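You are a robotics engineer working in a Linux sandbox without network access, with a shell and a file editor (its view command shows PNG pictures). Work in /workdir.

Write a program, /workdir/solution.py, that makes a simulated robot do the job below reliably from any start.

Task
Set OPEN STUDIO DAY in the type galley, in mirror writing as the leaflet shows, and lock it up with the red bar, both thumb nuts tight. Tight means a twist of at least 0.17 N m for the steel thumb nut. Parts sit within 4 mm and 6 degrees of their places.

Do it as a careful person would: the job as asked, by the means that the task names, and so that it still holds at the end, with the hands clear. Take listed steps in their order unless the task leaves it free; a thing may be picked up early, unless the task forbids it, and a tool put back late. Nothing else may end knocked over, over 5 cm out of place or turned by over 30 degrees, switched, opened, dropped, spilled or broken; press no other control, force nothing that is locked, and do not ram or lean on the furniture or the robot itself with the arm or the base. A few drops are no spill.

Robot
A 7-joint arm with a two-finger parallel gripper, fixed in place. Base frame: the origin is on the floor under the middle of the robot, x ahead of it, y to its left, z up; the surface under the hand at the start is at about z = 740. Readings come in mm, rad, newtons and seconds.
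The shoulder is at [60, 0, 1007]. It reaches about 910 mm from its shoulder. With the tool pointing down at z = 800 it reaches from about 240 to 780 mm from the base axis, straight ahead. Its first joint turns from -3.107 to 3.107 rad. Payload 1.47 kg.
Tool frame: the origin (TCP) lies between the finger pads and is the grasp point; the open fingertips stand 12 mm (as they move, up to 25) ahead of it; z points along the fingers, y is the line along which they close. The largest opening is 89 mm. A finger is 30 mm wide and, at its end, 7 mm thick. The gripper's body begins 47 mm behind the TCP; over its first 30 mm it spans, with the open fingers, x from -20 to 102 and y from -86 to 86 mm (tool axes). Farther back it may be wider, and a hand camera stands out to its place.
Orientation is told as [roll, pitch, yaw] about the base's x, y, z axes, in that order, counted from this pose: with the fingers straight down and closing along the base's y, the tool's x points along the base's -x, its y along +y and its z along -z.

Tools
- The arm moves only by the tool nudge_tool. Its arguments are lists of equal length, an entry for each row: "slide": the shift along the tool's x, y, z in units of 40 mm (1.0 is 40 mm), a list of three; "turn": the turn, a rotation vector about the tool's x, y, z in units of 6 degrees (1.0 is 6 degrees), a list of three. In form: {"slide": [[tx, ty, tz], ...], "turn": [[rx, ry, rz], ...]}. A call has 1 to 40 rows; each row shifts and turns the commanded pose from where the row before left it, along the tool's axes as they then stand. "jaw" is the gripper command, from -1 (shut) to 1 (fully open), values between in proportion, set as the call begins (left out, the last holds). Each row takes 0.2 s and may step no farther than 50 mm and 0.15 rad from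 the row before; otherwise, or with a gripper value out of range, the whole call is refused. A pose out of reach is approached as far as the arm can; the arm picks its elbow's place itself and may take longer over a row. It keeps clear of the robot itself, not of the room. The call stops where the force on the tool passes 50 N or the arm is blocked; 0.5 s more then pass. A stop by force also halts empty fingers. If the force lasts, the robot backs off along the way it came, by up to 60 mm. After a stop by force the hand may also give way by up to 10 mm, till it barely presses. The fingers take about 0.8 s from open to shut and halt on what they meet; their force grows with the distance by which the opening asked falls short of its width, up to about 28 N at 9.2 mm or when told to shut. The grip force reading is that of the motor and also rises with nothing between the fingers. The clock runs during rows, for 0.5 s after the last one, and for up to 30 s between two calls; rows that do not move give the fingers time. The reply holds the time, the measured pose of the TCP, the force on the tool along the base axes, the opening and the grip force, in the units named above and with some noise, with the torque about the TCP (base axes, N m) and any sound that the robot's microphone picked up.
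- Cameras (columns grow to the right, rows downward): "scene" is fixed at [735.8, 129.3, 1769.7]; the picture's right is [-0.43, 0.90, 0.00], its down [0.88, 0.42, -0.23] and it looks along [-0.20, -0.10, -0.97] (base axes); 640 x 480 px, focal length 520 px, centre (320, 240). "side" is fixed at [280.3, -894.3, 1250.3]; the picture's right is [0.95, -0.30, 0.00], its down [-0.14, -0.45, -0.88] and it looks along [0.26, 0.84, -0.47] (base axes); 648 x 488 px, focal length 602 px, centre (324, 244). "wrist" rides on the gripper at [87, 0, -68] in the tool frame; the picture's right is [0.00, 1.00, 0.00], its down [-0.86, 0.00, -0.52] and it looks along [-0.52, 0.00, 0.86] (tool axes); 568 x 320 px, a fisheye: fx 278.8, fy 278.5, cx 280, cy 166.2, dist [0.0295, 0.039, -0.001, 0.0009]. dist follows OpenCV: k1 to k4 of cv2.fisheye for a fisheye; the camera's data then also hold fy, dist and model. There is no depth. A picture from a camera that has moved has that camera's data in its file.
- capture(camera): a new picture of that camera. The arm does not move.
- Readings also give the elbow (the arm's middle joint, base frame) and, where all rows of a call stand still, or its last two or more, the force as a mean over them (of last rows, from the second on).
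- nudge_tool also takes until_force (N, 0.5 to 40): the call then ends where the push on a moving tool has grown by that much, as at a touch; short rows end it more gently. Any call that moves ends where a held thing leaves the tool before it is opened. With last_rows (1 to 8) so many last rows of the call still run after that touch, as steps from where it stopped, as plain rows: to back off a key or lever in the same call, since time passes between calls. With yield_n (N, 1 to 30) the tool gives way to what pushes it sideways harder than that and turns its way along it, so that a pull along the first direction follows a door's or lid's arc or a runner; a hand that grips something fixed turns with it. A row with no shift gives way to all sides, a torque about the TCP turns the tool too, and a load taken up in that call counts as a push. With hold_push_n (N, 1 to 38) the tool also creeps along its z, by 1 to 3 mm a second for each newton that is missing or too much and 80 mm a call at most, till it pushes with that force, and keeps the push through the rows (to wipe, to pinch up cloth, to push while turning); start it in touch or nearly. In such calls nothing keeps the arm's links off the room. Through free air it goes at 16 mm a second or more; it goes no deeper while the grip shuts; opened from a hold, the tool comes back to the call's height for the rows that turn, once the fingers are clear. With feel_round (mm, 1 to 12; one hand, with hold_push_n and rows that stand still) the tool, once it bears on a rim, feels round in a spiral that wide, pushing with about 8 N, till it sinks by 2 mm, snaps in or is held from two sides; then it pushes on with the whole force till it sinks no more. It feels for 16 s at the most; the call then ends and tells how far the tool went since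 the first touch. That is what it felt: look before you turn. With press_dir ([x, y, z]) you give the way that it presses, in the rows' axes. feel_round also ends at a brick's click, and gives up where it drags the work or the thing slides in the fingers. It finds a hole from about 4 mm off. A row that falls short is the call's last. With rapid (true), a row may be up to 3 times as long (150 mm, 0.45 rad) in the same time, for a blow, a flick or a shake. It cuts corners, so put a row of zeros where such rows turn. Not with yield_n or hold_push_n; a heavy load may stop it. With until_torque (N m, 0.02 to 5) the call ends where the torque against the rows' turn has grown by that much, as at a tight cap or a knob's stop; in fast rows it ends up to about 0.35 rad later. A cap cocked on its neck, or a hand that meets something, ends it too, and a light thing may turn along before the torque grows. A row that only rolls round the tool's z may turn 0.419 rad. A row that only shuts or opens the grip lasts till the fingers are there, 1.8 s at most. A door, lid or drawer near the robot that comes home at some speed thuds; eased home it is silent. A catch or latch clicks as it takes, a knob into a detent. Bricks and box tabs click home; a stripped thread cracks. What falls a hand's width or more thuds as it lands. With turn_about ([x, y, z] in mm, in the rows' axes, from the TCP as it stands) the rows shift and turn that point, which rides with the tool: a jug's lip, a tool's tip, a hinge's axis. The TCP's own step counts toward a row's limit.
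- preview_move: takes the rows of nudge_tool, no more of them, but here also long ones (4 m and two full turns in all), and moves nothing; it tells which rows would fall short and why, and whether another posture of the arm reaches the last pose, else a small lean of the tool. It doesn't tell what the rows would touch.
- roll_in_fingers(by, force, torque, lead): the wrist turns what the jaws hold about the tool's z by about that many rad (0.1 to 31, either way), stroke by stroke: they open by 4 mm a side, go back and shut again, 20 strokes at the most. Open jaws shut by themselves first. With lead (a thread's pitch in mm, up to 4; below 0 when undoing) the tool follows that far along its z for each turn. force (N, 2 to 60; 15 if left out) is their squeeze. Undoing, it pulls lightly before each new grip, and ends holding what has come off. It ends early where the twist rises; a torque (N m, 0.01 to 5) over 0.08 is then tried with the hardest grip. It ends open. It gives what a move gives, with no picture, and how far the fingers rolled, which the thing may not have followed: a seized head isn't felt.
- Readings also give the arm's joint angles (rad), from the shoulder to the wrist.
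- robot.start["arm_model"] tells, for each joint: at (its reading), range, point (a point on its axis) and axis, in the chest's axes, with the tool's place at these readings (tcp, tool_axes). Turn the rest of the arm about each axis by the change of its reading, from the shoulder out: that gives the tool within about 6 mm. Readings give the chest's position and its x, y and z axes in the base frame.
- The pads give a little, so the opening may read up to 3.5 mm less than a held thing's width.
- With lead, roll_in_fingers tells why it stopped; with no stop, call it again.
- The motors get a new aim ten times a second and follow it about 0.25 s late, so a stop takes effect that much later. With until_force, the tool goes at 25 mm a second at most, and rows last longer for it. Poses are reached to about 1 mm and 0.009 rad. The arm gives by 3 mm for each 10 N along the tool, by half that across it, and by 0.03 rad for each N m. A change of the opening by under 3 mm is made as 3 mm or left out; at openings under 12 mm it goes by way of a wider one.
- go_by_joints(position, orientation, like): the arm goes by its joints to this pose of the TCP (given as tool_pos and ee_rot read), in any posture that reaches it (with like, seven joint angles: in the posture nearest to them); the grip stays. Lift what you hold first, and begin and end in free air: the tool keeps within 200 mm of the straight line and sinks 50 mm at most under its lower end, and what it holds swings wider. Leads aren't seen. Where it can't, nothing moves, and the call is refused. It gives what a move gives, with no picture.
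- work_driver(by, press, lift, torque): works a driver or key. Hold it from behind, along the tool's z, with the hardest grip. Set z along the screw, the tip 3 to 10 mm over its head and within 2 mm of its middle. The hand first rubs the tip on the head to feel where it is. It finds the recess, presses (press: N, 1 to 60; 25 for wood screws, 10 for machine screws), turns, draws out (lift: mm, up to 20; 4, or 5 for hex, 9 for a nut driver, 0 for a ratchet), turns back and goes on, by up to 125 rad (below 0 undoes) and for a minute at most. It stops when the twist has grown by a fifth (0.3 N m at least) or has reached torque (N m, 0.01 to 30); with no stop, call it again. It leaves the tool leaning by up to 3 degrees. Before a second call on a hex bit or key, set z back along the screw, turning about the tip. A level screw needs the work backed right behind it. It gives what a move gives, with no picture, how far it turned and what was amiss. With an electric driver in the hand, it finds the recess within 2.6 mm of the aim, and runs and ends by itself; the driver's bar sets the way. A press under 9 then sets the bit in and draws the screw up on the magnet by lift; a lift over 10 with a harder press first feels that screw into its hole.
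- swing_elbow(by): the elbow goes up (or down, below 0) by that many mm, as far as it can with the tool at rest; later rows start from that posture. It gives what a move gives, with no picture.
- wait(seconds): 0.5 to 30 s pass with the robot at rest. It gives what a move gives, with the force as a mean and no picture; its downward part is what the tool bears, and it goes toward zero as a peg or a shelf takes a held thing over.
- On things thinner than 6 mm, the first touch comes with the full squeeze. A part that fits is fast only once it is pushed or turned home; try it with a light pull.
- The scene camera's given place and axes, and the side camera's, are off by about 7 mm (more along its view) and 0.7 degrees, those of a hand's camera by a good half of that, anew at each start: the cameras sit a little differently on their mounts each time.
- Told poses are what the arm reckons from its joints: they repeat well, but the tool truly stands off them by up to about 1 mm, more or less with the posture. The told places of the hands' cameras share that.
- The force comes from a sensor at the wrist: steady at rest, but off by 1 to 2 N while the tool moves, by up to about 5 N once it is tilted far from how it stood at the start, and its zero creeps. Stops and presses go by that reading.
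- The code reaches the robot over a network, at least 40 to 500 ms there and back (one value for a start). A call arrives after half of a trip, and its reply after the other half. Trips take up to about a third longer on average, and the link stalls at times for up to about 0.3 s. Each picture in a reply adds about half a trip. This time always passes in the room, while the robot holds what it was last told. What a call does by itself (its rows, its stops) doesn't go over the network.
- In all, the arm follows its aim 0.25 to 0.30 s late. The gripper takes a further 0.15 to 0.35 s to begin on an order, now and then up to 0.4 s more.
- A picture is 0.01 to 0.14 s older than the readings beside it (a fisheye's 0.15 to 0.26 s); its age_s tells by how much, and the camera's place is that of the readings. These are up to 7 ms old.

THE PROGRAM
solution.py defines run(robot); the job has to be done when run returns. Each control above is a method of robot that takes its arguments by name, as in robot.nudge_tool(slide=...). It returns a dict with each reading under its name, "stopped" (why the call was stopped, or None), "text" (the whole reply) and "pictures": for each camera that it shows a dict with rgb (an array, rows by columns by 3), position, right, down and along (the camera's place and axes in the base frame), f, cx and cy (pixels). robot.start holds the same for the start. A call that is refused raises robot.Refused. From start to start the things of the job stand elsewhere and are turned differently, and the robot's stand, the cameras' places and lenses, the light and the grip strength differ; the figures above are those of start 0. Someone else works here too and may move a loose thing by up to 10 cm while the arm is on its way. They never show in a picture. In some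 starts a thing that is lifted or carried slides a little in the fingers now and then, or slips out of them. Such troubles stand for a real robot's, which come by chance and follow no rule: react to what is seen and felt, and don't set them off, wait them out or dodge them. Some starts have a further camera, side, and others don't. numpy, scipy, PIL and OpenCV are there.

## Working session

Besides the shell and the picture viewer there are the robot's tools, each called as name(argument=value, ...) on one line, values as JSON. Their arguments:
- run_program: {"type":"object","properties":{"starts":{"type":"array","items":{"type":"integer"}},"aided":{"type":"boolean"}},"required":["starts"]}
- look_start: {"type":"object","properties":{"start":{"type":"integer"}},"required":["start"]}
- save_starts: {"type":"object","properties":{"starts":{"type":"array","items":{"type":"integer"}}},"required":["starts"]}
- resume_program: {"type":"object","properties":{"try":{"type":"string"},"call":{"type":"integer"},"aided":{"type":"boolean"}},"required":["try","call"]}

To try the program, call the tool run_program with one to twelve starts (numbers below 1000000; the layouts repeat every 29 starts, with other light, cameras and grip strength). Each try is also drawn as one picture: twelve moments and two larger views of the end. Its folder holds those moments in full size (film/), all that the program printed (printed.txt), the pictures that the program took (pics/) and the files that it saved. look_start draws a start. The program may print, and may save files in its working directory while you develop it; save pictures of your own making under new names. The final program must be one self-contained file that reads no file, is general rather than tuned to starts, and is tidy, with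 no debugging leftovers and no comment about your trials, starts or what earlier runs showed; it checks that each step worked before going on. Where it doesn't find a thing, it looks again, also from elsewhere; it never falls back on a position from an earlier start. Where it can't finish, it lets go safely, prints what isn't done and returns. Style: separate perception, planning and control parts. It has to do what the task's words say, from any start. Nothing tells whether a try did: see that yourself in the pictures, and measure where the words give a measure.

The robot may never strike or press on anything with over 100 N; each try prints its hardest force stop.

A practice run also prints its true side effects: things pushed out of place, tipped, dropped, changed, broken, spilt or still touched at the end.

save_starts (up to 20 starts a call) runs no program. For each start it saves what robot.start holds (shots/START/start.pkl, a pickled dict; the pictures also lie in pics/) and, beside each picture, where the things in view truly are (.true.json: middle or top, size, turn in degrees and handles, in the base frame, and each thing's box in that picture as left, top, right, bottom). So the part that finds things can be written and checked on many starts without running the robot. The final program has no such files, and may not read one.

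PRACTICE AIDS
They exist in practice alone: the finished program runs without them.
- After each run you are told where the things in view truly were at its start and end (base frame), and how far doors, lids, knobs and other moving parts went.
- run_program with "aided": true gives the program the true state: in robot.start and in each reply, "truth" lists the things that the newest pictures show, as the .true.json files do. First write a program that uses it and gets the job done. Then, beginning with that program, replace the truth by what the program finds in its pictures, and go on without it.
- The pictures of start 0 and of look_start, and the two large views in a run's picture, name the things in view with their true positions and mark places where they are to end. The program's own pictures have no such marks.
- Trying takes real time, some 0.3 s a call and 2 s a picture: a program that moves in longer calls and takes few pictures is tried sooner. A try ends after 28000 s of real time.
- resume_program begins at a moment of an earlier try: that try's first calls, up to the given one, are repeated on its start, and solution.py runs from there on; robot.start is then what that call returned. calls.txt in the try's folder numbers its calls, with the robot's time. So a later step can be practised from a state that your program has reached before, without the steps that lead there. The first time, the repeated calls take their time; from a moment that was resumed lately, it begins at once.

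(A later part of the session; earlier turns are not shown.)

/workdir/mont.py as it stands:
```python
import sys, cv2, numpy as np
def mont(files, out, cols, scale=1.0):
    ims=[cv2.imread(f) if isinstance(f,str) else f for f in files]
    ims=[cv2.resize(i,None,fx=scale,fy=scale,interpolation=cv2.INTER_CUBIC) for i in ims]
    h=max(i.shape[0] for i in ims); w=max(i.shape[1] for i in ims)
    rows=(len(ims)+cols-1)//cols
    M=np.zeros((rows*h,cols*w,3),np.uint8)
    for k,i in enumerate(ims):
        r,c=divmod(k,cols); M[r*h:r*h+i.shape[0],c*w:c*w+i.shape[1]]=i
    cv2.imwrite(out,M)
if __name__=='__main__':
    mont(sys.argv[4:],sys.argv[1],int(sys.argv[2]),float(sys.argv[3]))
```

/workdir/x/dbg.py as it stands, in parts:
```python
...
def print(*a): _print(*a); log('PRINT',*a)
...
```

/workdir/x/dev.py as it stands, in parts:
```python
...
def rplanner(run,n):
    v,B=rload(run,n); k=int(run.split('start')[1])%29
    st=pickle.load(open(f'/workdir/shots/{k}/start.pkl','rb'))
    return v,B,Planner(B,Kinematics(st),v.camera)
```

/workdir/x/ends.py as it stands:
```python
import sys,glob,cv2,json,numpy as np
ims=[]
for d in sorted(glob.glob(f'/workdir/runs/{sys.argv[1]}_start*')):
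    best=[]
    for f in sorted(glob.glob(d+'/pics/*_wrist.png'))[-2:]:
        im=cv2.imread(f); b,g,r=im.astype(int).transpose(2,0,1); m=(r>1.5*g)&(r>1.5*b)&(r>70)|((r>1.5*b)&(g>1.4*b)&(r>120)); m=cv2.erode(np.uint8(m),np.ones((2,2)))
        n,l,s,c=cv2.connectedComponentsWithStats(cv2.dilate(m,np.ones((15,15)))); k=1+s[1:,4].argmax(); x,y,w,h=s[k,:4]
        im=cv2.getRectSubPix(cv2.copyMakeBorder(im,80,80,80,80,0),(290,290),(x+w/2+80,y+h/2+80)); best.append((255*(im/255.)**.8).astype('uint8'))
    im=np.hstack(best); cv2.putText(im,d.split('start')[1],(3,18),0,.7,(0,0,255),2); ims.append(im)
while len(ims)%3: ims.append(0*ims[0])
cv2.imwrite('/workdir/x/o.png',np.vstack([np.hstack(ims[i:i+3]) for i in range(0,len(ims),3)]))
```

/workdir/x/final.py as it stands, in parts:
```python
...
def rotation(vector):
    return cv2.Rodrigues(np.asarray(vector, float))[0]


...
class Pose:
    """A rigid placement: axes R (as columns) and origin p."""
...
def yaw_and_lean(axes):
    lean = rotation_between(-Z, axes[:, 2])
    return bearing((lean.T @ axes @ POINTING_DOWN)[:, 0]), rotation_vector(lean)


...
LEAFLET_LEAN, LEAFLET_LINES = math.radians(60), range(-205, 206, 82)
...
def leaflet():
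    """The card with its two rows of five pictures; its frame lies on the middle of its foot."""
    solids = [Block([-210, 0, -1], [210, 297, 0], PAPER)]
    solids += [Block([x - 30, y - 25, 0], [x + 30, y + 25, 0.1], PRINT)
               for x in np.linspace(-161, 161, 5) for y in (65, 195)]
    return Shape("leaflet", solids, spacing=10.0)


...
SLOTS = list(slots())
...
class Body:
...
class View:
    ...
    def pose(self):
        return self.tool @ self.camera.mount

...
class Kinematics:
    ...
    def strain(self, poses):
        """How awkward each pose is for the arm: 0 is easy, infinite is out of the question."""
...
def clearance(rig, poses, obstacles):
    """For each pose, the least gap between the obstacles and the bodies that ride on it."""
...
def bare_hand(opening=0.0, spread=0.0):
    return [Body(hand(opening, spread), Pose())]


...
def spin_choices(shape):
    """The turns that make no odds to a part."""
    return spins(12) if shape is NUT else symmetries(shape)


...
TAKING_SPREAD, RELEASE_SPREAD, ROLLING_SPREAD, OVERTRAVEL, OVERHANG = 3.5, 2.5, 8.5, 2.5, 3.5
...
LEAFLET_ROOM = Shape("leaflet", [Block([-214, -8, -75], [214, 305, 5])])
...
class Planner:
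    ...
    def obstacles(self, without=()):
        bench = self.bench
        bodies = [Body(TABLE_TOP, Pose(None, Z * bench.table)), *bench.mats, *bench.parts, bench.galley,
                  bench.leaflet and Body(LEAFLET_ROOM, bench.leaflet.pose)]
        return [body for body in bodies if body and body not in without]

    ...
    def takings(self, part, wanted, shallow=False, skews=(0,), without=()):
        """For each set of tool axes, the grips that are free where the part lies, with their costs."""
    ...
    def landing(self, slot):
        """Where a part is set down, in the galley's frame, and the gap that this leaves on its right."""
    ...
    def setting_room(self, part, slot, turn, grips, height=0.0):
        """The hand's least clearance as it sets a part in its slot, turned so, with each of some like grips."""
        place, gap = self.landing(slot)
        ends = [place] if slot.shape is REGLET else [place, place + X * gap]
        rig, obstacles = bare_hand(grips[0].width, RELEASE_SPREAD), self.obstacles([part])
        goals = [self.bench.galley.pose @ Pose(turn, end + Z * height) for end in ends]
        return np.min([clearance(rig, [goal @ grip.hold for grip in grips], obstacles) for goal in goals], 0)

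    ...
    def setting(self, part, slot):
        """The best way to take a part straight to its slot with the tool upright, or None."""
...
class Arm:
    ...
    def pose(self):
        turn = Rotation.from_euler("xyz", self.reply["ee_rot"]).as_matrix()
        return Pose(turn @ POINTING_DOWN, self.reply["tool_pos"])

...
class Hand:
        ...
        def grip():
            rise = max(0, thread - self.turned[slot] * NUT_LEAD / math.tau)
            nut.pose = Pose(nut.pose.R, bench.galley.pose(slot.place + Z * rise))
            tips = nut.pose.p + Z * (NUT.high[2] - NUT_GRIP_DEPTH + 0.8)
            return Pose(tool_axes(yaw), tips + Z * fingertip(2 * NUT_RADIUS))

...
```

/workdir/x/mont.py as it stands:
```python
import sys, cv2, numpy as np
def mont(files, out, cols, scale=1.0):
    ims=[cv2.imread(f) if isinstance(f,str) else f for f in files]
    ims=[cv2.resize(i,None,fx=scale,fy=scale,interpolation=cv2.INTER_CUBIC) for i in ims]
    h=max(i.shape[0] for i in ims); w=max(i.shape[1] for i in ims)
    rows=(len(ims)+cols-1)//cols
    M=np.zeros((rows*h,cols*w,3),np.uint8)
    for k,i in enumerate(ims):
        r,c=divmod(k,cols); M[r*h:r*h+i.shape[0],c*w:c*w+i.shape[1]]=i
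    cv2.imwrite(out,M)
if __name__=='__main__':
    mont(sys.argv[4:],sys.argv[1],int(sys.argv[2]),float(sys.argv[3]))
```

run_program(starts=[290,291,293,295,297,299,301,302,304,306,310,314])

```text
start 290: the program ran to its end; ended at 1334 s after 637 calls; force stops 0; side effects: none; picture: runs/040_start290/film.png
truly, at the start (base frame, mm): type galley middle [624.0, -93.0, 753.0], turned -87.0 degrees; wood letter o sort middle [532.0, 168.0, 761.0], turned -152.0 degrees; wood letter p sort middle [720.0, 186.0, 761.0], turned 125.0 degrees; wood letter e sort middle [662.0, 75.0, 761.0], turned -60.0 degrees; wood letter n sort middle [570.0, 106.0, 761.0], turned -66.0 degrees; narrow spacing quad middle [463.0, -169.0, 748.0], turned -86.0 degrees; wood reglet middle [451.0, 163.0, 757.0], turned -90.0 degrees; wood letter s sort middle [537.0, 296.0, 761.0], turned 113.0 degrees; wood letter t sort middle [475.0, 36.0, 756.0], turned 108.0 degrees; wood letter u sort middle [604.0, 159.0, 761.0], turned -92.0 degrees; wood letter d sort middle [680.0, 295.0, 761.0], turned -86.0 degrees; wood letter i sort middle [712.0, -425.0, 761.0], turned -6.0 degrees; wood letter o sort middle [731.0, -261.0, 761.0], turned -61.0 degrees; wood reglet middle [545.0, -335.0, 757.0], turned -90.0 degrees; wood letter d sort middle [703.0, -363.0, 761.0], turned -88.0 degrees; wood letter a sort middle [604.0, 227.0, 761.0], turned -93.0 degrees
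truly, at the end (base frame, mm): type galley middle [624.0, -93.0, 753.0], turned -87.0 degrees; wood letter o sort middle [689.0, -154.0, 758.0], turned 93.0 degrees; wood letter p sort middle [688.0, -125.0, 758.0], turned -87.0 degrees; wood letter e sort middle [686.0, -99.0, 758.0], turned -87.0 degrees; wood letter n sort middle [685.0, -71.0, 758.0], turned -87.0 degrees; narrow spacing quad middle [683.0, -33.0, 754.0], turned -87.0 degrees; wood reglet middle [660.0, -92.0, 754.0], turned -87.0 degrees; wood letter s sort middle [636.0, -159.0, 758.0], turned 93.0 degrees; wood letter t sort middle [635.0, -132.0, 758.0], turned -87.0 degrees; wood letter u sort middle [634.0, -105.0, 758.0], turned -87.0 degrees; wood letter d sort middle [633.0, -75.0, 758.0], turned -87.0 degrees; wood letter i sort middle [632.0, -53.0, 758.0], turned 93.0 degrees; wood letter o sort middle [630.0, -30.0, 758.0], turned -87.0 degrees; wood reglet middle [607.0, -93.0, 754.0], turned -87.0 degrees; wood letter d sort middle [584.0, -160.0, 758.0], turned -87.0 degrees; wood letter a sort middle [582.0, -128.0, 758.0], turned -87.0 degrees
The forme is set and locked up.

start 291: the program ran to its end; ended at 1560 s after 640 calls; force stops 0; side effects: none; picture: runs/040_start291/film.png
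truly, at the start (base frame, mm): type galley middle [484.0, -160.0, 753.0], turned 2.0 degrees; wood letter o sort middle [558.0, 57.0, 761.0], turned -89.0 degrees; wood letter p sort middle [479.0, 256.0, 761.0], turned -1.0 degrees; wood letter e sort middle [505.0, 45.0, 761.0], turned 18.0 degrees; wood letter n sort middle [682.0, 115.0, 759.0], turned -117.0 degrees; narrow spacing quad middle [569.0, -334.0, 757.0], turned -86.0 degrees; wood reglet middle [386.0, 114.0, 757.0], turned -51.0 degrees; wood letter s sort middle [553.0, 261.0, 761.0], turned -93.0 degrees; wood letter t sort middle [571.0, 134.0, 761.0], turned -147.0 degrees; wood letter u sort middle [416.0, 6.0, 757.0], turned -93.0 degrees; wood letter d sort middle [638.0, 275.0, 761.0], turned 89.0 degrees; wood letter i sort middle [658.0, -514.0, 761.0], turned 75.0 degrees; wood letter o sort middle [696.0, -311.0, 758.0], turned 126.0 degrees; wood reglet middle [479.0, -367.0, 757.0], turned 87.0 degrees; wood letter d sort middle [621.0, -405.0, 761.0], turned 180.0 degrees; wood letter a sort middle [537.0, 208.0, 761.0], turned 87.0 degrees
truly, at the end (base frame, mm): type galley middle [483.0, -160.0, 753.0], turned 1.0 degrees; wood letter o sort middle [546.0, -96.0, 758.0], turned 1.0 degrees; wood letter p sort middle [516.0, -97.0, 758.0], turned 1.0 degrees; wood letter e sort middle [491.0, -97.0, 758.0], turned 1.0 degrees; wood letter n sort middle [462.0, -98.0, 758.0], turned 1.0 degrees; narrow spacing quad middle [423.0, -99.0, 754.0], turned 1.0 degrees; wood reglet middle [482.0, -124.0, 754.0], turned -179.0 degrees; wood letter s sort middle [549.0, -149.0, 758.0], turned -179.0 degrees; wood letter t sort middle [522.0, -149.0, 758.0], turned 1.0 degrees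; wood letter u sort middle [495.0, -150.0, 758.0], turned 1.0 degrees; wood letter d sort middle [465.0, -150.0, 758.0], turned 1.0 degrees; wood letter i sort middle [443.0, -151.0, 758.0], turned 1.0 degrees; wood letter o sort middle [420.0, -151.0, 758.0], turned -179.0 degrees; wood reglet middle [483.0, -176.0, 754.0], turned -179.0 degrees; wood letter d sort middle [549.0, -201.0, 758.0], turned 1.0 degrees; wood letter a sort middle [517.0, -202.0, 758.0], turned 1.0 degrees
Setback: the N is not where it was.
The forme is set and locked up.

start 293: the program ran to its end; ended at 1409 s after 641 calls; force stops 0; side effects: none; picture: runs/040_start293/film.png
truly, at the start (base frame, mm): type galley middle [519.0, -102.0, 753.0], turned -6.0 degrees; wood letter o sort middle [663.0, 49.0, 759.0], turned 34.0 degrees; wood letter p sort middle [667.0, 189.0, 761.0], turned -93.0 degrees; wood letter e sort middle [597.0, 88.0, 761.0], turned -57.0 degrees; wood letter n sort middle [515.0, 106.0, 761.0], turned -35.0 degrees; narrow spacing quad middle [568.0, -278.0, 757.0], turned -86.0 degrees; wood reglet middle [381.0, 144.0, 757.0], turned 68.0 degrees; wood letter s sort middle [568.0, 296.0, 761.0], turned -95.0 degrees; wood letter t sort middle [681.0, 117.0, 761.0], turned 14.0 degrees; wood letter u sort middle [512.0, 343.0, 759.0], turned -28.0 degrees; wood letter d sort middle [644.0, 296.0, 761.0], turned -86.0 degrees; wood letter i sort middle [736.0, -412.0, 752.0], turned -86.0 degrees; wood letter o sort middle [701.0, -266.0, 756.0], turned 5.0 degrees; wood reglet middle [495.0, -331.0, 757.0], turned -89.0 degrees; wood letter d sort middle [739.0, -353.0, 752.0], turned 114.0 degrees; wood letter a sort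 middle [568.0, 228.0, 761.0], turned -94.0 degrees
truly, at the end (base frame, mm): type galley middle [517.0, -102.0, 753.0], turned -7.0 degrees; wood letter o sort middle [589.0, -47.0, 758.0], turned -7.0 degrees; wood letter p sort middle [560.0, -44.0, 758.0], turned -7.0 degrees; wood letter e sort middle [534.0, -41.0, 758.0], turned -7.0 degrees; wood letter n sort middle [506.0, -37.0, 758.0], turned -7.0 degrees; narrow spacing quad middle [468.0, -33.0, 754.0], turned -7.0 degrees; wood reglet middle [522.0, -66.0, 754.0], turned -7.0 degrees; wood letter s sort middle [584.0, -100.0, 758.0], turned 173.0 degrees; wood letter t sort middle [558.0, -97.0, 758.0], turned -7.0 degrees; wood letter u sort middle [531.0, -93.0, 758.0], turned -7.0 degrees; wood letter d sort middle [501.0, -90.0, 758.0], turned -7.0 degrees; wood letter i sort middle [480.0, -87.0, 758.0], turned -7.0 degrees; wood letter o sort middle [457.0, -84.0, 758.0], turned 173.0 degrees; wood reglet middle [515.0, -118.0, 754.0], turned -7.0 degrees; wood letter d sort middle [577.0, -152.0, 758.0], turned -7.0 degrees; wood letter a sort middle [545.0, -148.0, 758.0], turned -7.0 degrees
The forme is set and locked up.

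start 295: the program ran to its end; ended at 1706 s after 721 calls; force stops 0; side effects: none; picture: runs/040_start295/film.png
truly, at the start (base frame, mm): type galley middle [566.0, 65.0, 753.0], turned 92.0 degrees; wood letter o sort middle [586.0, 248.0, 761.0], turned -4.0 degrees; wood letter p sort middle [745.0, 379.0, 761.0], turned -95.0 degrees; wood letter e sort middle [598.0, 302.0, 761.0], turned -93.0 degrees; wood letter n sort middle [743.0, 223.0, 761.0], turned 33.0 degrees; narrow spacing quad middle [676.0, -89.0, 757.0], turned 179.0 degrees; wood reglet middle [514.0, 326.0, 757.0], turned -93.0 degrees; wood letter s sort middle [676.0, 469.0, 761.0], turned 15.0 degrees; wood letter t sort middle [679.0, 255.0, 761.0], turned 100.0 degrees; wood letter u sort middle [666.0, 315.0, 761.0], turned -95.0 degrees; wood letter d sort middle [778.0, 470.0, 761.0], turned 44.0 degrees; wood letter i sort middle [826.0, -282.0, 752.0], turned 136.0 degrees; wood letter o sort middle [769.0, -115.0, 761.0], turned -130.0 degrees; wood reglet middle [593.0, -184.0, 757.0], turned -90.0 degrees; wood letter d sort middle [742.0, -191.0, 761.0], turned -87.0 degrees; wood letter a sort middle [598.0, 406.0, 761.0], turned 173.0 degrees
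truly, at the end (base frame, mm): type galley middle [564.0, 66.0, 753.0], turned 92.0 degrees; wood letter o sort middle [500.0, 128.0, 758.0], turned -88.0 degrees; wood letter p sort middle [501.0, 98.0, 758.0], turned 92.0 degrees; wood letter e sort middle [502.0, 73.0, 758.0], turned 92.0 degrees; wood letter n sort middle [503.0, 44.0, 758.0], turned -88.0 degrees; narrow spacing quad middle [504.0, 7.0, 754.0], turned -88.0 degrees; wood reglet middle [528.0, 65.0, 754.0], turned -88.0 degrees; wood letter s sort middle [553.0, 131.0, 758.0], turned 92.0 degrees; wood letter t sort middle [554.0, 105.0, 758.0], turned 92.0 degrees; wood letter u sort middle [554.0, 77.0, 758.0], turned 92.0 degrees; wood letter d sort middle [555.0, 48.0, 758.0], turned 92.0 degrees; wood letter i sort middle [556.0, 26.0, 758.0], turned 92.0 degrees; wood letter o sort middle [557.0, 3.0, 758.0], turned 92.0 degrees; wood reglet middle [581.0, 67.0, 754.0], turned -88.0 degrees; wood letter d sort middle [606.0, 132.0, 758.0], turned 91.0 degrees; wood letter a sort middle [607.0, 100.0, 758.0], turned 91.0 degrees
Setback: the E is not where it was.
Setback: the D slipped out.
The forme is set and locked up.

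start 297: the program ran to its end; ended at 2588 s after 1245 calls; force stops 0; side effects: none; picture: runs/040_start297/film.png
truly, at the start (base frame, mm): type galley middle [651.0, -62.0, 753.0], turned 176.0 degrees; wood letter o sort middle [718.0, 217.0, 761.0], turned 6.0 degrees; wood letter p sort middle [420.0, 362.0, 759.0], turned 60.0 degrees; wood letter e sort middle [667.0, 383.0, 761.0], turned 96.0 degrees; wood letter n sort middle [529.0, 156.0, 761.0], turned -106.0 degrees; narrow spacing quad middle [618.0, -232.0, 757.0], turned -87.0 degrees; wood reglet middle [468.0, 158.0, 757.0], turned -80.0 degrees; wood letter s sort middle [555.0, 284.0, 761.0], turned 75.0 degrees; wood letter t sort middle [674.0, 155.0, 761.0], turned 141.0 degrees; wood letter u sort middle [597.0, 164.0, 761.0], turned 94.0 degrees; wood letter d sort middle [481.0, 271.0, 761.0], turned 105.0 degrees; wood letter i sort middle [725.0, -419.0, 761.0], turned 19.0 degrees; wood letter o sort middle [733.0, -221.0, 761.0], turned -25.0 degrees; wood reglet middle [517.0, -269.0, 757.0], turned 90.0 degrees; wood letter d sort middle [694.0, -293.0, 761.0], turned -87.0 degrees; wood letter a sort middle [618.0, 278.0, 761.0], turned -94.0 degrees
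truly, at the end (base frame, mm): type galley middle [651.0, -62.0, 753.0], turned 176.0 degrees; wood letter o sort middle [582.0, -120.0, 758.0], turned -4.0 degrees; wood letter p sort middle [612.0, -122.0, 758.0], turned 176.0 degrees; wood letter e sort middle [637.0, -124.0, 758.0], turned 176.0 degrees; wood letter n sort middle [666.0, -126.0, 758.0], turned 176.0 degrees; narrow spacing quad middle [704.0, -129.0, 754.0], turned -4.0 degrees; wood reglet middle [649.0, -99.0, 754.0], turned 176.0 degrees; wood letter s sort middle [585.0, -56.0, 758.0], turned 176.0 degrees; wood letter t sort middle [612.0, -57.0, 758.0], turned 176.0 degrees; wood letter u sort middle [639.0, -59.0, 758.0], turned 176.0 degrees; wood letter d sort middle [668.0, -60.0, 758.0], turned 176.0 degrees; wood letter i sort middle [690.0, -62.0, 758.0], turned 176.0 degrees; wood letter o sort middle [459.0, 16.0, 752.0], turned 180.0 degrees; wood reglet middle [517.0, -269.0, 757.0], turned 90.0 degrees; wood letter d sort middle [694.0, -293.0, 761.0], turned -87.0 degrees; wood letter a sort middle [618.0, 278.0, 761.0], turned -94.0 degrees
Setback: the E is not where it was.
Not done: the O of line 3 is not set; the reglet of line 4 is not set; the D of line 5 is not set; the A of line 5 is not set; the Y of line 5 is not set; the wide quad of line 5 is not set; the red bar of line 6 is not set; the nut of line 7 is not set; the nut of line 7 is not set; the S of line 3 is 11 mm off its place; the T of line 3 is 12 mm off its place; the U of line 3 is 13 mm off its place; the D of line 3 is 14 mm off its place; the I of line 3 is 14 mm off its place.

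start 299: the program ran to its end; ended at 1483 s after 665 calls; force stops 0; side effects: none; picture: runs/040_start299/film.png
truly, at the start (base frame, mm): type galley middle [398.0, 409.0, 753.0], turned -138.0 degrees; wood letter o sort middle [243.0, 559.0, 761.0], turned -157.0 degrees; wood letter p sort middle [87.0, 510.0, 761.0], turned -90.0 degrees; wood letter e sort middle [196.0, 598.0, 761.0], turned 140.0 degrees; wood letter n sort middle [212.0, 484.0, 761.0], turned -44.0 degrees; narrow spacing quad middle [503.0, 315.0, 757.0], turned 59.0 degrees; wood reglet middle [175.0, 400.0, 757.0], turned 144.0 degrees; wood letter s sort middle [86.0, 625.0, 761.0], turned -130.0 degrees; wood letter t sort middle [322.0, 572.0, 761.0], turned -167.0 degrees; wood letter u sort middle [1.0, 515.0, 758.0], turned -3.0 degrees; wood letter d sort middle [139.0, 718.0, 761.0], turned 130.0 degrees; wood letter i sort middle [734.0, 226.0, 761.0], turned -49.0 degrees; wood letter o sort middle [612.0, 376.0, 757.0], turned -108.0 degrees; wood reglet middle [509.0, 192.0, 757.0], turned -45.0 degrees; wood letter d sort middle [641.0, 278.0, 761.0], turned -17.0 degrees; wood letter a sort middle [170.0, 634.0, 761.0], turned -49.0 degrees
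truly, at the end (base frame, mm): type galley middle [398.0, 409.0, 753.0], turned -138.0 degrees; wood letter o sort middle [392.0, 320.0, 758.0], turned -138.0 degrees; wood letter p sort middle [414.0, 340.0, 758.0], turned -138.0 degrees; wood letter e sort middle [433.0, 357.0, 758.0], turned -138.0 degrees; wood letter n sort middle [454.0, 376.0, 758.0], turned -138.0 degrees; narrow spacing quad middle [483.0, 401.0, 754.0], turned 42.0 degrees; wood reglet middle [423.0, 383.0, 754.0], turned 42.0 degrees; wood letter s sort middle [355.0, 358.0, 758.0], turned -138.0 degrees; wood letter t sort middle [375.0, 376.0, 758.0], turned -138.0 degrees; wood letter u sort middle [396.0, 394.0, 758.0], turned -138.0 degrees; wood letter d sort middle [418.0, 414.0, 758.0], turned -138.0 degrees; wood letter i sort middle [434.0, 429.0, 758.0], turned -138.0 degrees; wood letter o sort middle [451.0, 444.0, 758.0], turned 42.0 degrees; wood reglet middle [387.0, 422.0, 754.0], turned 42.0 degrees; wood letter d sort middle [321.0, 398.0, 758.0], turned -138.0 degrees; wood letter a sort middle [345.0, 419.0, 758.0], turned -138.0 degrees
The forme is set and locked up.

start 301: the program ran to its end; ended at 1642 s after 760 calls; force stops 0; side effects: none; picture: runs/040_start301/film.png
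truly, at the start (base frame, mm): type galley middle [568.0, -62.0, 753.0], turned -176.0 degrees; wood letter o sort middle [695.0, 115.0, 761.0], turned 78.0 degrees; wood letter p sort middle [514.0, 284.0, 761.0], turned -138.0 degrees; wood letter e sort middle [755.0, 147.0, 761.0], turned -173.0 degrees; wood letter n sort middle [583.0, 119.0, 761.0], turned 10.0 degrees; narrow spacing quad middle [673.0, -205.0, 757.0], turned -6.0 degrees; wood reglet middle [492.0, 165.0, 757.0], turned -79.0 degrees; wood letter s sort middle [637.0, 347.0, 761.0], turned -6.0 degrees; wood letter t sort middle [644.0, 167.0, 761.0], turned -174.0 degrees; wood letter u sort middle [570.0, 396.0, 757.0], turned 87.0 degrees; wood letter d sort middle [692.0, 363.0, 761.0], turned 126.0 degrees; wood letter i sort middle [764.0, -412.0, 761.0], turned 157.0 degrees; wood letter o sort middle [726.0, -218.0, 761.0], turned 4.0 degrees; wood reglet middle [589.0, -266.0, 757.0], turned 97.0 degrees; wood letter d sort middle [833.0, -304.0, 752.0], turned 60.0 degrees; wood letter a sort middle [668.0, 278.0, 761.0], turned -94.0 degrees
truly, at the end (base frame, mm): type galley middle [568.0, -63.0, 753.0], turned -176.0 degrees; wood letter o sort middle [508.0, -129.0, 758.0], turned 4.0 degrees; wood letter p sort middle [537.0, -127.0, 758.0], turned -176.0 degrees; wood letter e sort middle [563.0, -126.0, 758.0], turned -176.0 degrees; wood letter n sort middle [591.0, -124.0, 758.0], turned 4.0 degrees; narrow spacing quad middle [629.0, -121.0, 754.0], turned 4.0 degrees; wood reglet middle [571.0, -99.0, 754.0], turned -176.0 degrees; wood letter s sort middle [502.0, -77.0, 758.0], turned 4.0 degrees; wood letter t sort middle [529.0, -75.0, 758.0], turned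 -176.0 degrees; wood letter u sort middle [556.0, -73.0, 758.0], turned -176.0 degrees; wood letter d sort middle [586.0, -71.0, 758.0], turned -176.0 degrees; wood letter i sort middle [608.0, -70.0, 758.0], turned 4.0 degrees; wood letter o sort middle [631.0, -68.0, 758.0], turned 4.0 degrees; wood reglet middle [567.0, -46.0, 754.0], turned -176.0 degrees; wood letter d sort middle [500.0, -24.0, 758.0], turned -177.0 degrees; wood letter a sort middle [532.0, -22.0, 758.0], turned -177.0 degrees
Setback: the D slipped out.
Setback: the nut has tipped in the fingers.
The forme is set and locked up.

start 302: the program ran to its end; ended at 1412 s after 629 calls; force stops 0; side effects: none; picture: runs/040_start302/film.png
truly, at the start (base frame, mm): type galley middle [552.0, -43.0, 753.0], turned -91.0 degrees; wood letter o sort middle [688.0, 147.0, 761.0], turned -3.0 degrees; wood letter p sort middle [592.0, 363.0, 761.0], turned 18.0 degrees; wood letter e sort middle [496.0, 178.0, 761.0], turned -85.0 degrees; wood letter n sort middle [373.0, 161.0, 758.0], turned 55.0 degrees; narrow spacing quad middle [568.0, -232.0, 757.0], turned -87.0 degrees; wood reglet middle [423.0, 215.0, 757.0], turned -88.0 degrees; wood letter s sort middle [372.0, 330.0, 759.0], turned 128.0 degrees; wood letter t sort middle [633.0, 115.0, 761.0], turned 128.0 degrees; wood letter u sort middle [659.0, 206.0, 761.0], turned -43.0 degrees; wood letter d sort middle [681.0, 352.0, 761.0], turned 175.0 degrees; wood letter i sort middle [672.0, -370.0, 761.0], turned -17.0 degrees; wood letter o sort middle [644.0, -225.0, 761.0], turned -93.0 degrees; wood reglet middle [495.0, -285.0, 757.0], turned -90.0 degrees; wood letter d sort middle [657.0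, -298.0, 761.0], turned -167.0 degrees; wood letter a sort middle [611.0, 283.0, 761.0], turned -157.0 degrees
truly, at the end (base frame, mm): type galley middle [552.0, -43.0, 753.0], turned -91.0 degrees; wood letter o sort middle [614.0, -108.0, 758.0], turned -91.0 degrees; wood letter p sort middle [614.0, -79.0, 758.0], turned -91.0 degrees; wood letter e sort middle [614.0, -53.0, 758.0], turned -91.0 degrees; wood letter n sort middle [615.0, -25.0, 758.0], turned 89.0 degrees; narrow spacing quad middle [615.0, 14.0, 754.0], turned -91.0 degrees; wood reglet middle [588.0, -44.0, 754.0], turned -91.0 degrees; wood letter s sort middle [561.0, -110.0, 758.0], turned 89.0 degrees; wood letter t sort middle [561.0, -83.0, 758.0], turned -91.0 degrees; wood letter u sort middle [562.0, -56.0, 758.0], turned -91.0 degrees; wood letter d sort middle [562.0, -26.0, 758.0], turned -91.0 degrees; wood letter i sort middle [562.0, -4.0, 758.0], turned -91.0 degrees; wood letter o sort middle [563.0, 19.0, 758.0], turned -91.0 degrees; wood reglet middle [536.0, -43.0, 754.0], turned -91.0 degrees; wood letter d sort middle [508.0, -108.0, 758.0], turned -91.0 degrees; wood letter a sort middle [509.0, -76.0, 758.0], turned -91.0 degrees
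Setback: the N is not where it was.
The forme is set and locked up.

start 304: the program ran to its end; ended at 1253 s after 590 calls; force stops 0; side effects: none; picture: runs/040_start304/film.png
truly, at the start (base frame, mm): type galley middle [515.0, -40.0, 753.0], turned -90.0 degrees; wood letter o sort middle [338.0, 94.0, 758.0], turned -116.0 degrees; wood letter p sort middle [500.0, 285.0, 761.0], turned 40.0 degrees; wood letter e sort middle [613.0, 230.0, 761.0], turned 87.0 degrees; wood letter n sort middle [539.0, 191.0, 761.0], turned 121.0 degrees; narrow spacing quad middle [502.0, -210.0, 757.0], turned 26.0 degrees; wood reglet middle [365.0, 215.0, 757.0], turned -90.0 degrees; wood letter s sort middle [334.0, 339.0, 761.0], turned -99.0 degrees; wood letter t sort middle [632.0, 114.0, 761.0], turned 156.0 degrees; wood letter u sort middle [548.0, 127.0, 761.0], turned -19.0 degrees; wood letter d sort middle [569.0, 320.0, 761.0], turned 80.0 degrees; wood letter i sort middle [631.0, -360.0, 761.0], turned -87.0 degrees; wood letter o sort middle [626.0, -199.0, 761.0], turned 29.0 degrees; wood reglet middle [445.0, -285.0, 757.0], turned -90.0 degrees; wood letter d sort middle [652.0, -305.0, 756.0], turned -178.0 degrees; wood letter a sort middle [474.0, 360.0, 761.0], turned 123.0 degrees
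truly, at the end (base frame, mm): type galley middle [514.0, -39.0, 753.0], turned -90.0 degrees; wood letter o sort middle [577.0, -104.0, 758.0], turned -90.0 degrees; wood letter p sort middle [577.0, -74.0, 758.0], turned -90.0 degrees; wood letter e sort middle [577.0, -49.0, 758.0], turned -90.0 degrees; wood letter n sort middle [577.0, -20.0, 758.0], turned 90.0 degrees; narrow spacing quad middle [577.0, 18.0, 754.0], turned 90.0 degrees; wood reglet middle [550.0, -40.0, 754.0], turned -90.0 degrees; wood letter s sort middle [524.0, -106.0, 758.0], turned 90.0 degrees; wood letter t sort middle [524.0, -79.0, 758.0], turned -90.0 degrees; wood letter u sort middle [524.0, -52.0, 758.0], turned -90.0 degrees; wood letter d sort middle [524.0, -22.0, 758.0], turned -90.0 degrees; wood letter i sort middle [524.0, 0.0, 758.0], turned -90.0 degrees; wood letter o sort middle [524.0, 23.0, 758.0], turned 90.0 degrees; wood reglet middle [498.0, -40.0, 754.0], turned -90.0 degrees; wood letter d sort middle [471.0, -104.0, 758.0], turned -90.0 degrees; wood letter a sort middle [471.0, -72.0, 758.0], turned -90.0 degrees
Setback: the U is not where it was.
The forme is set and locked up.

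start 306: the program ran to its end; ended at 1617 s after 735 calls; force stops 0; side effects: none; picture: runs/040_start306/film.png
truly, at the start (base frame, mm): type galley middle [626.0, -105.0, 753.0], turned -90.0 degrees; wood letter o sort middle [653.0, 101.0, 761.0], turned 28.0 degrees; wood letter p sort middle [658.0, 264.0, 761.0], turned -7.0 degrees; wood letter e sort middle [489.0, 174.0, 761.0], turned -11.0 degrees; wood letter n sort middle [524.0, 66.0, 761.0], turned -117.0 degrees; narrow spacing quad middle [615.0, -281.0, 757.0], turned -87.0 degrees; wood reglet middle [436.0, 65.0, 757.0], turned 114.0 degrees; wood letter s sort middle [534.0, 289.0, 761.0], turned 69.0 degrees; wood letter t sort middle [587.0, 89.0, 761.0], turned 64.0 degrees; wood letter u sort middle [607.0, 159.0, 761.0], turned -92.0 degrees; wood letter d sort middle [735.0, 284.0, 758.0], turned -135.0 degrees; wood letter i sort middle [751.0, -472.0, 747.0], turned -73.0 degrees; wood letter o sort middle [700.0, -343.0, 761.0], turned -179.0 degrees; wood reglet middle [517.0, -356.0, 757.0], turned 95.0 degrees; wood letter d sort middle [762.0, -289.0, 752.0], turned 19.0 degrees; wood letter a sort middle [443.0, 317.0, 761.0], turned 89.0 degrees
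truly, at the end (base frame, mm): type galley middle [626.0, -105.0, 753.0], turned -90.0 degrees; wood letter o sort middle [689.0, -168.0, 758.0], turned 90.0 degrees; wood letter p sort middle [689.0, -139.0, 758.0], turned -90.0 degrees; wood letter e sort middle [689.0, -113.0, 758.0], turned -90.0 degrees; wood letter n sort middle [689.0, -85.0, 758.0], turned -90.0 degrees; narrow spacing quad middle [689.0, -47.0, 754.0], turned -90.0 degrees; wood reglet middle [662.0, -104.0, 754.0], turned 90.0 degrees; wood letter s sort middle [636.0, -171.0, 758.0], turned 90.0 degrees; wood letter t sort middle [636.0, -144.0, 758.0], turned -90.0 degrees; wood letter u sort middle [636.0, -117.0, 758.0], turned -90.0 degrees; wood letter d sort middle [636.0, -87.0, 758.0], turned -90.0 degrees; wood letter i sort middle [636.0, -65.0, 758.0], turned -90.0 degrees; wood letter o sort middle [636.0, -42.0, 758.0], turned 90.0 degrees; wood reglet middle [610.0, -104.0, 754.0], turned 90.0 degrees; wood letter d sort middle [584.0, -170.0, 758.0], turned -90.0 degrees; wood letter a sort middle [584.0, -138.0, 758.0], turned -90.0 degrees
The forme is set and locked up.

start 310: the program ran to its end; ended at 1436 s after 690 calls; force stops 0; side effects: none; picture: runs/040_start310/film.png
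truly, at the start (base frame, mm): type galley middle [535.0, -41.0, 753.0], turned -92.0 degrees; wood letter o sort middle [602.0, 135.0, 761.0], turned 30.0 degrees; wood letter p sort middle [396.0, 373.0, 761.0], turned 2.0 degrees; wood letter e sort middle [489.0, 375.0, 761.0], turned -148.0 degrees; wood letter n sort middle [366.0, 257.0, 758.0], turned -145.0 degrees; narrow spacing quad middle [570.0, -206.0, 757.0], turned 32.0 degrees; wood reglet middle [415.0, 215.0, 757.0], turned -90.0 degrees; wood letter s sort middle [584.0, 368.0, 761.0], turned -41.0 degrees; wood letter t sort middle [498.0, 136.0, 761.0], turned 66.0 degrees; wood letter u sort middle [665.0, 186.0, 761.0], turned -102.0 degrees; wood letter d sort middle [659.0, 326.0, 761.0], turned 66.0 degrees; wood letter i sort middle [714.0, -383.0, 747.0], turned -40.0 degrees; wood letter o sort middle [642.0, -200.0, 761.0], turned -167.0 degrees; wood reglet middle [495.0, -285.0, 757.0], turned -90.0 degrees; wood letter d sort middle [670.0, -312.0, 761.0], turned 111.0 degrees; wood letter a sort middle [568.0, 278.0, 761.0], turned -94.0 degrees
truly, at the end (base frame, mm): type galley middle [535.0, -41.0, 753.0], turned -92.0 degrees; wood letter o sort middle [595.0, -106.0, 758.0], turned 88.0 degrees; wood letter p sort middle [596.0, -77.0, 758.0], turned -92.0 degrees; wood letter e sort middle [597.0, -52.0, 758.0], turned -92.0 degrees; wood letter n sort middle [598.0, -23.0, 758.0], turned -92.0 degrees; narrow spacing quad middle [599.0, 15.0, 754.0], turned 88.0 degrees; wood reglet middle [571.0, -41.0, 754.0], turned -92.0 degrees; wood letter s sort middle [543.0, -107.0, 758.0], turned -92.0 degrees; wood letter t sort middle [543.0, -80.0, 758.0], turned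 -92.0 degrees; wood letter u sort middle [544.0, -53.0, 758.0], turned -92.0 degrees; wood letter d sort middle [545.0, -24.0, 758.0], turned -92.0 degrees; wood letter i sort middle [546.0, -2.0, 758.0], turned -92.0 degrees; wood letter o sort middle [546.0, 21.0, 758.0], turned -92.0 degrees; wood reglet middle [518.0, -40.0, 754.0], turned -92.0 degrees; wood letter d sort middle [490.0, -105.0, 758.0], turned -92.0 degrees; wood letter a sort middle [491.0, -73.0, 758.0], turned -92.0 degrees
The forme is set and locked up.

start 314: the program ran to its end; ended at 1767 s after 702 calls; force stops 0; side effects: none; picture: runs/040_start314/film.png
truly, at the start (base frame, mm): type galley middle [565.0, -40.0, 753.0], turned -90.0 degrees; wood letter o sort middle [394.0, 181.0, 761.0], turned -6.0 degrees; wood letter p sort middle [576.0, 285.0, 761.0], turned 47.0 degrees; wood letter e sort middle [651.0, 139.0, 761.0], turned 25.0 degrees; wood letter n sort middle [464.0, 167.0, 761.0], turned -30.0 degrees; narrow spacing quad middle [550.0, -221.0, 757.0], turned -101.0 degrees; wood reglet middle [411.0, 88.0, 746.0], turned -179.0 degrees; wood letter s sort middle [594.0, 352.0, 761.0], turned 130.0 degrees; wood letter t sort middle [651.0, 213.0, 761.0], turned 57.0 degrees; wood letter u sort middle [567.0, 165.0, 761.0], turned 153.0 degrees; wood letter d sort middle [675.0, 360.0, 761.0], turned -55.0 degrees; wood letter i sort middle [732.0, -342.0, 752.0], turned -37.0 degrees; wood letter o sort middle [638.0, -254.0, 761.0], turned 158.0 degrees; wood reglet middle [471.0, -246.0, 757.0], turned -89.0 degrees; wood letter d sort middle [667.0, -313.0, 761.0], turned 3.0 degrees; wood letter a sort middle [460.0, 338.0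, 761.0], turned 79.0 degrees
truly, at the end (base frame, mm): type galley middle [565.0, -40.0, 753.0], turned -90.0 degrees; wood letter o sort middle [627.0, -104.0, 758.0], turned -90.0 degrees; wood letter p sort middle [627.0, -74.0, 758.0], turned -90.0 degrees; wood letter e sort middle [627.0, -49.0, 758.0], turned -90.0 degrees; wood letter n sort middle [627.0, -20.0, 758.0], turned -90.0 degrees; narrow spacing quad middle [627.0, 18.0, 754.0], turned -90.0 degrees; wood reglet middle [601.0, -40.0, 754.0], turned 90.0 degrees; wood letter s sort middle [575.0, -106.0, 758.0], turned 90.0 degrees; wood letter t sort middle [574.0, -79.0, 758.0], turned -90.0 degrees; wood letter u sort middle [574.0, -52.0, 758.0], turned -90.0 degrees; wood letter d sort middle [574.0, -23.0, 758.0], turned -90.0 degrees; wood letter i sort middle [574.0, -1.0, 758.0], turned -90.0 degrees; wood letter o sort middle [574.0, 22.0, 758.0], turned 90.0 degrees; wood reglet middle [548.0, -41.0, 754.0], turned -90.0 degrees; wood letter d sort middle [522.0, -105.0, 758.0], turned -90.0 degrees; wood letter a sort middle [522.0, -73.0, 758.0], turned -90.0 degrees
Setback: the N is not where it was.
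The forme is set and locked up.
```

```bash
cd /workdir && python x/ends.py 040; ls runs | grep -E "start(7|36|65|94|123|152|181|210|239|268|297)$"; grep -nE "== (slot|rearr)| view " runs/023_start36/log.txt | grep -B1 -A1 "slot 11" | cut -c1-120; sed -n '/^def hand/,/^def bare_hand/p' src/*.py | head -40
```

```text
023_start36
034_start239
040_start297
355:478 1047 view 113
356:478 1047 == slot 11 O [733.16 -220.21 761.31] None
357:478 1047 == rearrange O [733.16 -220.21 761.31] 0 False
--
366:502 1098 view 118
371:502 1098 == slot 11 O [452.14 18.89 752.03] 1.83
372:505 1105 view 119
def hand(opening=0.0, spread=0.0):
    """The room that the hand takes while each finger moves between an opening and `spread` farther out."""
    profile = [(15.5, 7.2, 0, 20), (15.5, 14.2, 7, 46), (22, 28, 42, 80), (22, 46, 52, 80)]
    housing = [Block([-23, -48, -80], [43, 48, -44]), Block([-45, -58, -230], [45, 58, -74]),
               Block([-68, -28, -138], [-35, 28, -77]), Block([40, -25, -98], [107, 25, -44])]
    return Shape("hand", finger_blocks(opening, profile, spread) + housing)


# =============================================================================
# Perception: pictures
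# =============================================================================

LUMA = np.float32([0.3, 0.55, 0.15])
HUES = {WOOD: (24, 15, 0.3), BROWN: (60, 15, 0.24), RED: (88, 14, 0.6), BRASS: (8, 9, 0.5), MAT: (-80, 30, 0.12)}
STANDS_OUT = np.zeros((len(MATERIALS), 3), np.float32)
STANDS_OUT[[WOOD, INK, BROWN, RED, BRASS, MAT, DARK]] = [
    [1, 0, -1], [-1, 0, 1], [0.72, -1, 0], [0.8, -1, 0], [0.5, 0.5, -1], [-1, 0.5, -0.5], -LUMA]
EDGE_BINS = 8


def ramp(value, low, high):
    return np.clip((value - low) / (high - low), 0, 1)


def blur(image, sigma):
    return cv2.GaussianBlur(image, (0, 0), sigma)


def sample(image, uv):
    uv = uv.astype(np.float32)
    return cv2.remap(image, uv[..., 0], uv[..., 1], cv2.INTER_LINEAR, borderMode=cv2.BORDER_REPLICATE)


def likeness(colour, material):
    """From 0 to 1: how well each pixel's hue and saturation suit a coloured material."""
    logs = np.log(colour + 6)
    red, yellow = logs[..., 0] - logs[..., 1], logs[..., 1] - logs[..., 2]
    hue, spread, saturation = HUES[material]
    miss = (np.degrees(np.arctan2(red, yellow)) - hue) / spread
    return np.exp(-0.25 * miss ** 4) * ramp(np.hypot(red, yellow), saturation / 2, saturation)
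```

```bash
cd /workdir && cat > x/c20.py <<'E'
exec(open('/workdir/x/dev.py').read())
v,B,P=rplanner('023_start36',118)
O=[p for p in B.parts if p.name=='O' and not p.slot][0]; slot=SLOTS[11]
print('leaflet',B.leaflet.pose.p,'galley',B.galley.pose.p,'O',O.pose.p)
R=rotation(Z*math.radians(-90.1))@rotation(X*LEAFLET_LEAN)
for x in (790,785,782,779,776,773):
    B.leaflet.pose=Pose(R,np.r_[x,-42,B.table]); t=P.setting(O,slot)
    print(x,t and (float(round(t.cost,2)),t.grip.hold.p,t.grip.depth,[float(round(clearance(bare_hand(t.grip.width,RELEASE_SPREAD),[t.goal@t.grip.hold],[b])[0],1)) for b in P.obstacles([O]) if b.name=='leaflet']))
B.leaflet.pose=Pose(R,np.r_[779,-42,B.table])
place,gap=P.landing(slot); print(B.galley.pose(place),gap)
for turn in spin_choices(O.shape):
    for grips in itertools.islice(P.takings(O,lambda a:(turn@a)[2,2]<-.999 and abs((turn@a)[1,1])>.999),4):
        goal=B.galley.pose@Pose(turn,place); g=grips[0]
        print(np.degrees(yaw_and_lean((goal@g.hold).R)[0]).round(),'strain',P.kinematics.strain([goal@g.hold]),'room',P.setting_room(O,slot,turn,grips).max().round(1),
          'leaflet',max(clearance(bare_hand(g.width,RELEASE_SPREAD),[goal@q.hold for q in grips],[Body(LEAFLET_ROOM,B.leaflet.pose)])).round(1))
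E
python x/c20.py; python - <<'E'
import cv2,glob,numpy as np
f=sorted(glob.glob('/workdir/runs/040_start297/pics/*wrist.png'),key=lambda s:int(s.split('/')[-1].split('_')[0]))
ims=[cv2.imread(x) for x in [f[1],f[8],f[9],*f[-3:]]]
cv2.imwrite('/workdir/x/o2.png',np.vstack([np.hstack(ims[:3]),np.hstack(ims[3:])]))
E
```

```text
Traceback (most recent call last):
  File "/workdir/x/c20.py", line 3, in <module>
    O=[p for p in B.parts if p.name=='O' and not p.slot][0]; slot=SLOTS[11]
      ~~~~~~~~~~~~~~~~~~~~~~~~~~~~~~~~~~~~~~~~~~~~~~~~~~^^^
IndexError: list index out of range
```

View /workdir/x/o.png

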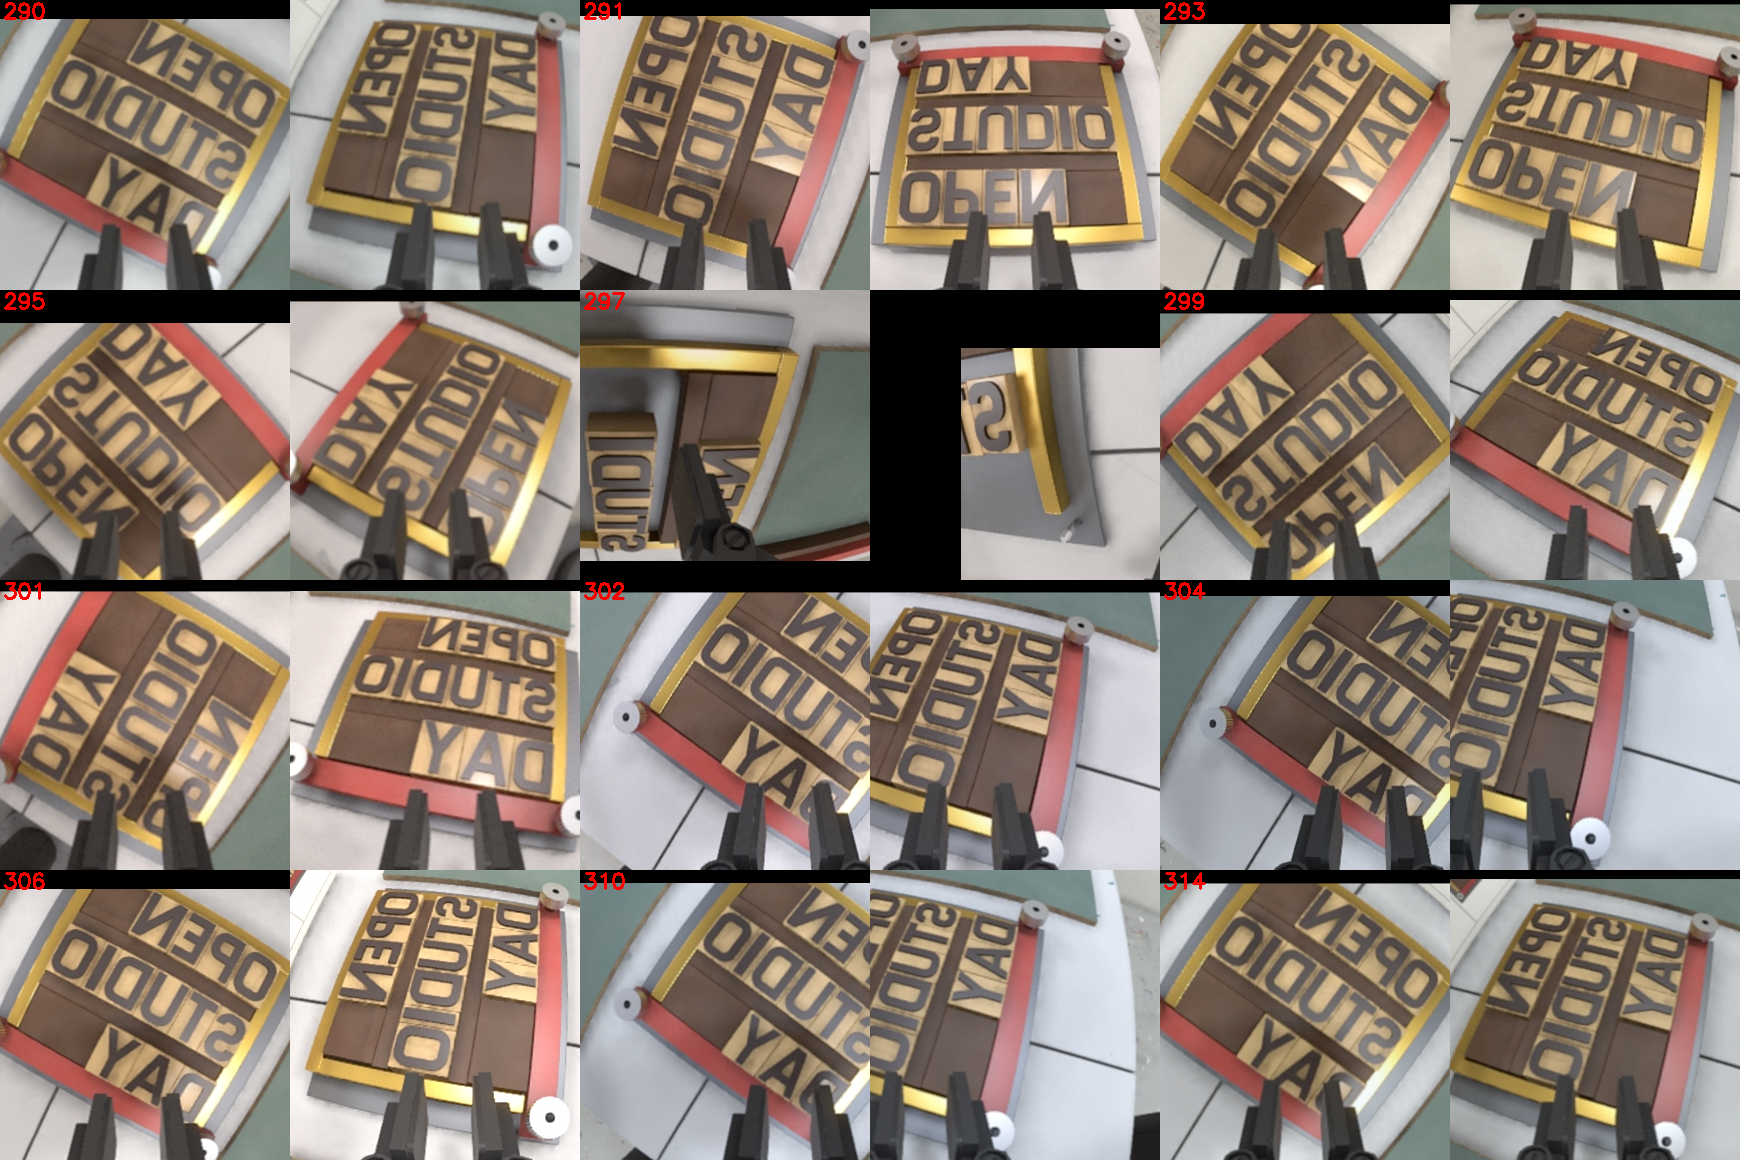

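```bash
cd /workdir && sed -i "s/'023_start36',118/'023_start36',119/" x/c20.py && python x/c20.py; python - <<'E'
import pickle,json,glob
for f in sorted(glob.glob('/workdir/runs/040_start297/pics/*.json'))[:1]: print(f,open(f).read()[:300])
E
```

```text
leaflet [783.31 -41.23 740.  ] galley [650.77 -62.09 746.53] O [452.14  18.89 752.03]
790 (2.14, array([ 3.  ,  0.  , 25.71]), np.float64(6.5), [7.7])
785 (2.14, array([ 3.  ,  0.  , 25.71]), np.float64(6.5), [3.4])
782 (2.32, array([ 1.5 ,  0.  , 25.71]), np.float64(6.5), [2.1])
779 None
776 None
773 None
[714.16 -63.8  758.03] 1.210121927832411
176.0 strain [0.] room 0.4 leaflet 11.1
-4.0 strain [inf] room 1.1 leaflet 12.0
-4.0 strain [inf] room 1.1 leaflet 12.0
176.0 strain [0.] room 0.4 leaflet 11.1
/workdir/runs/040_start297/pics/000_scene.json {"position": [336.5, -286.3, 1828.8], "right": [0.9059, -0.4235, 0.0], "down": [-0.4089, -0.8746, -0.2604], "along": [0.1103, 0.2359, -0.9655], "f": 523.2, "cx": 320.0, "cy": 240.0, "age_s": 0.03}
```

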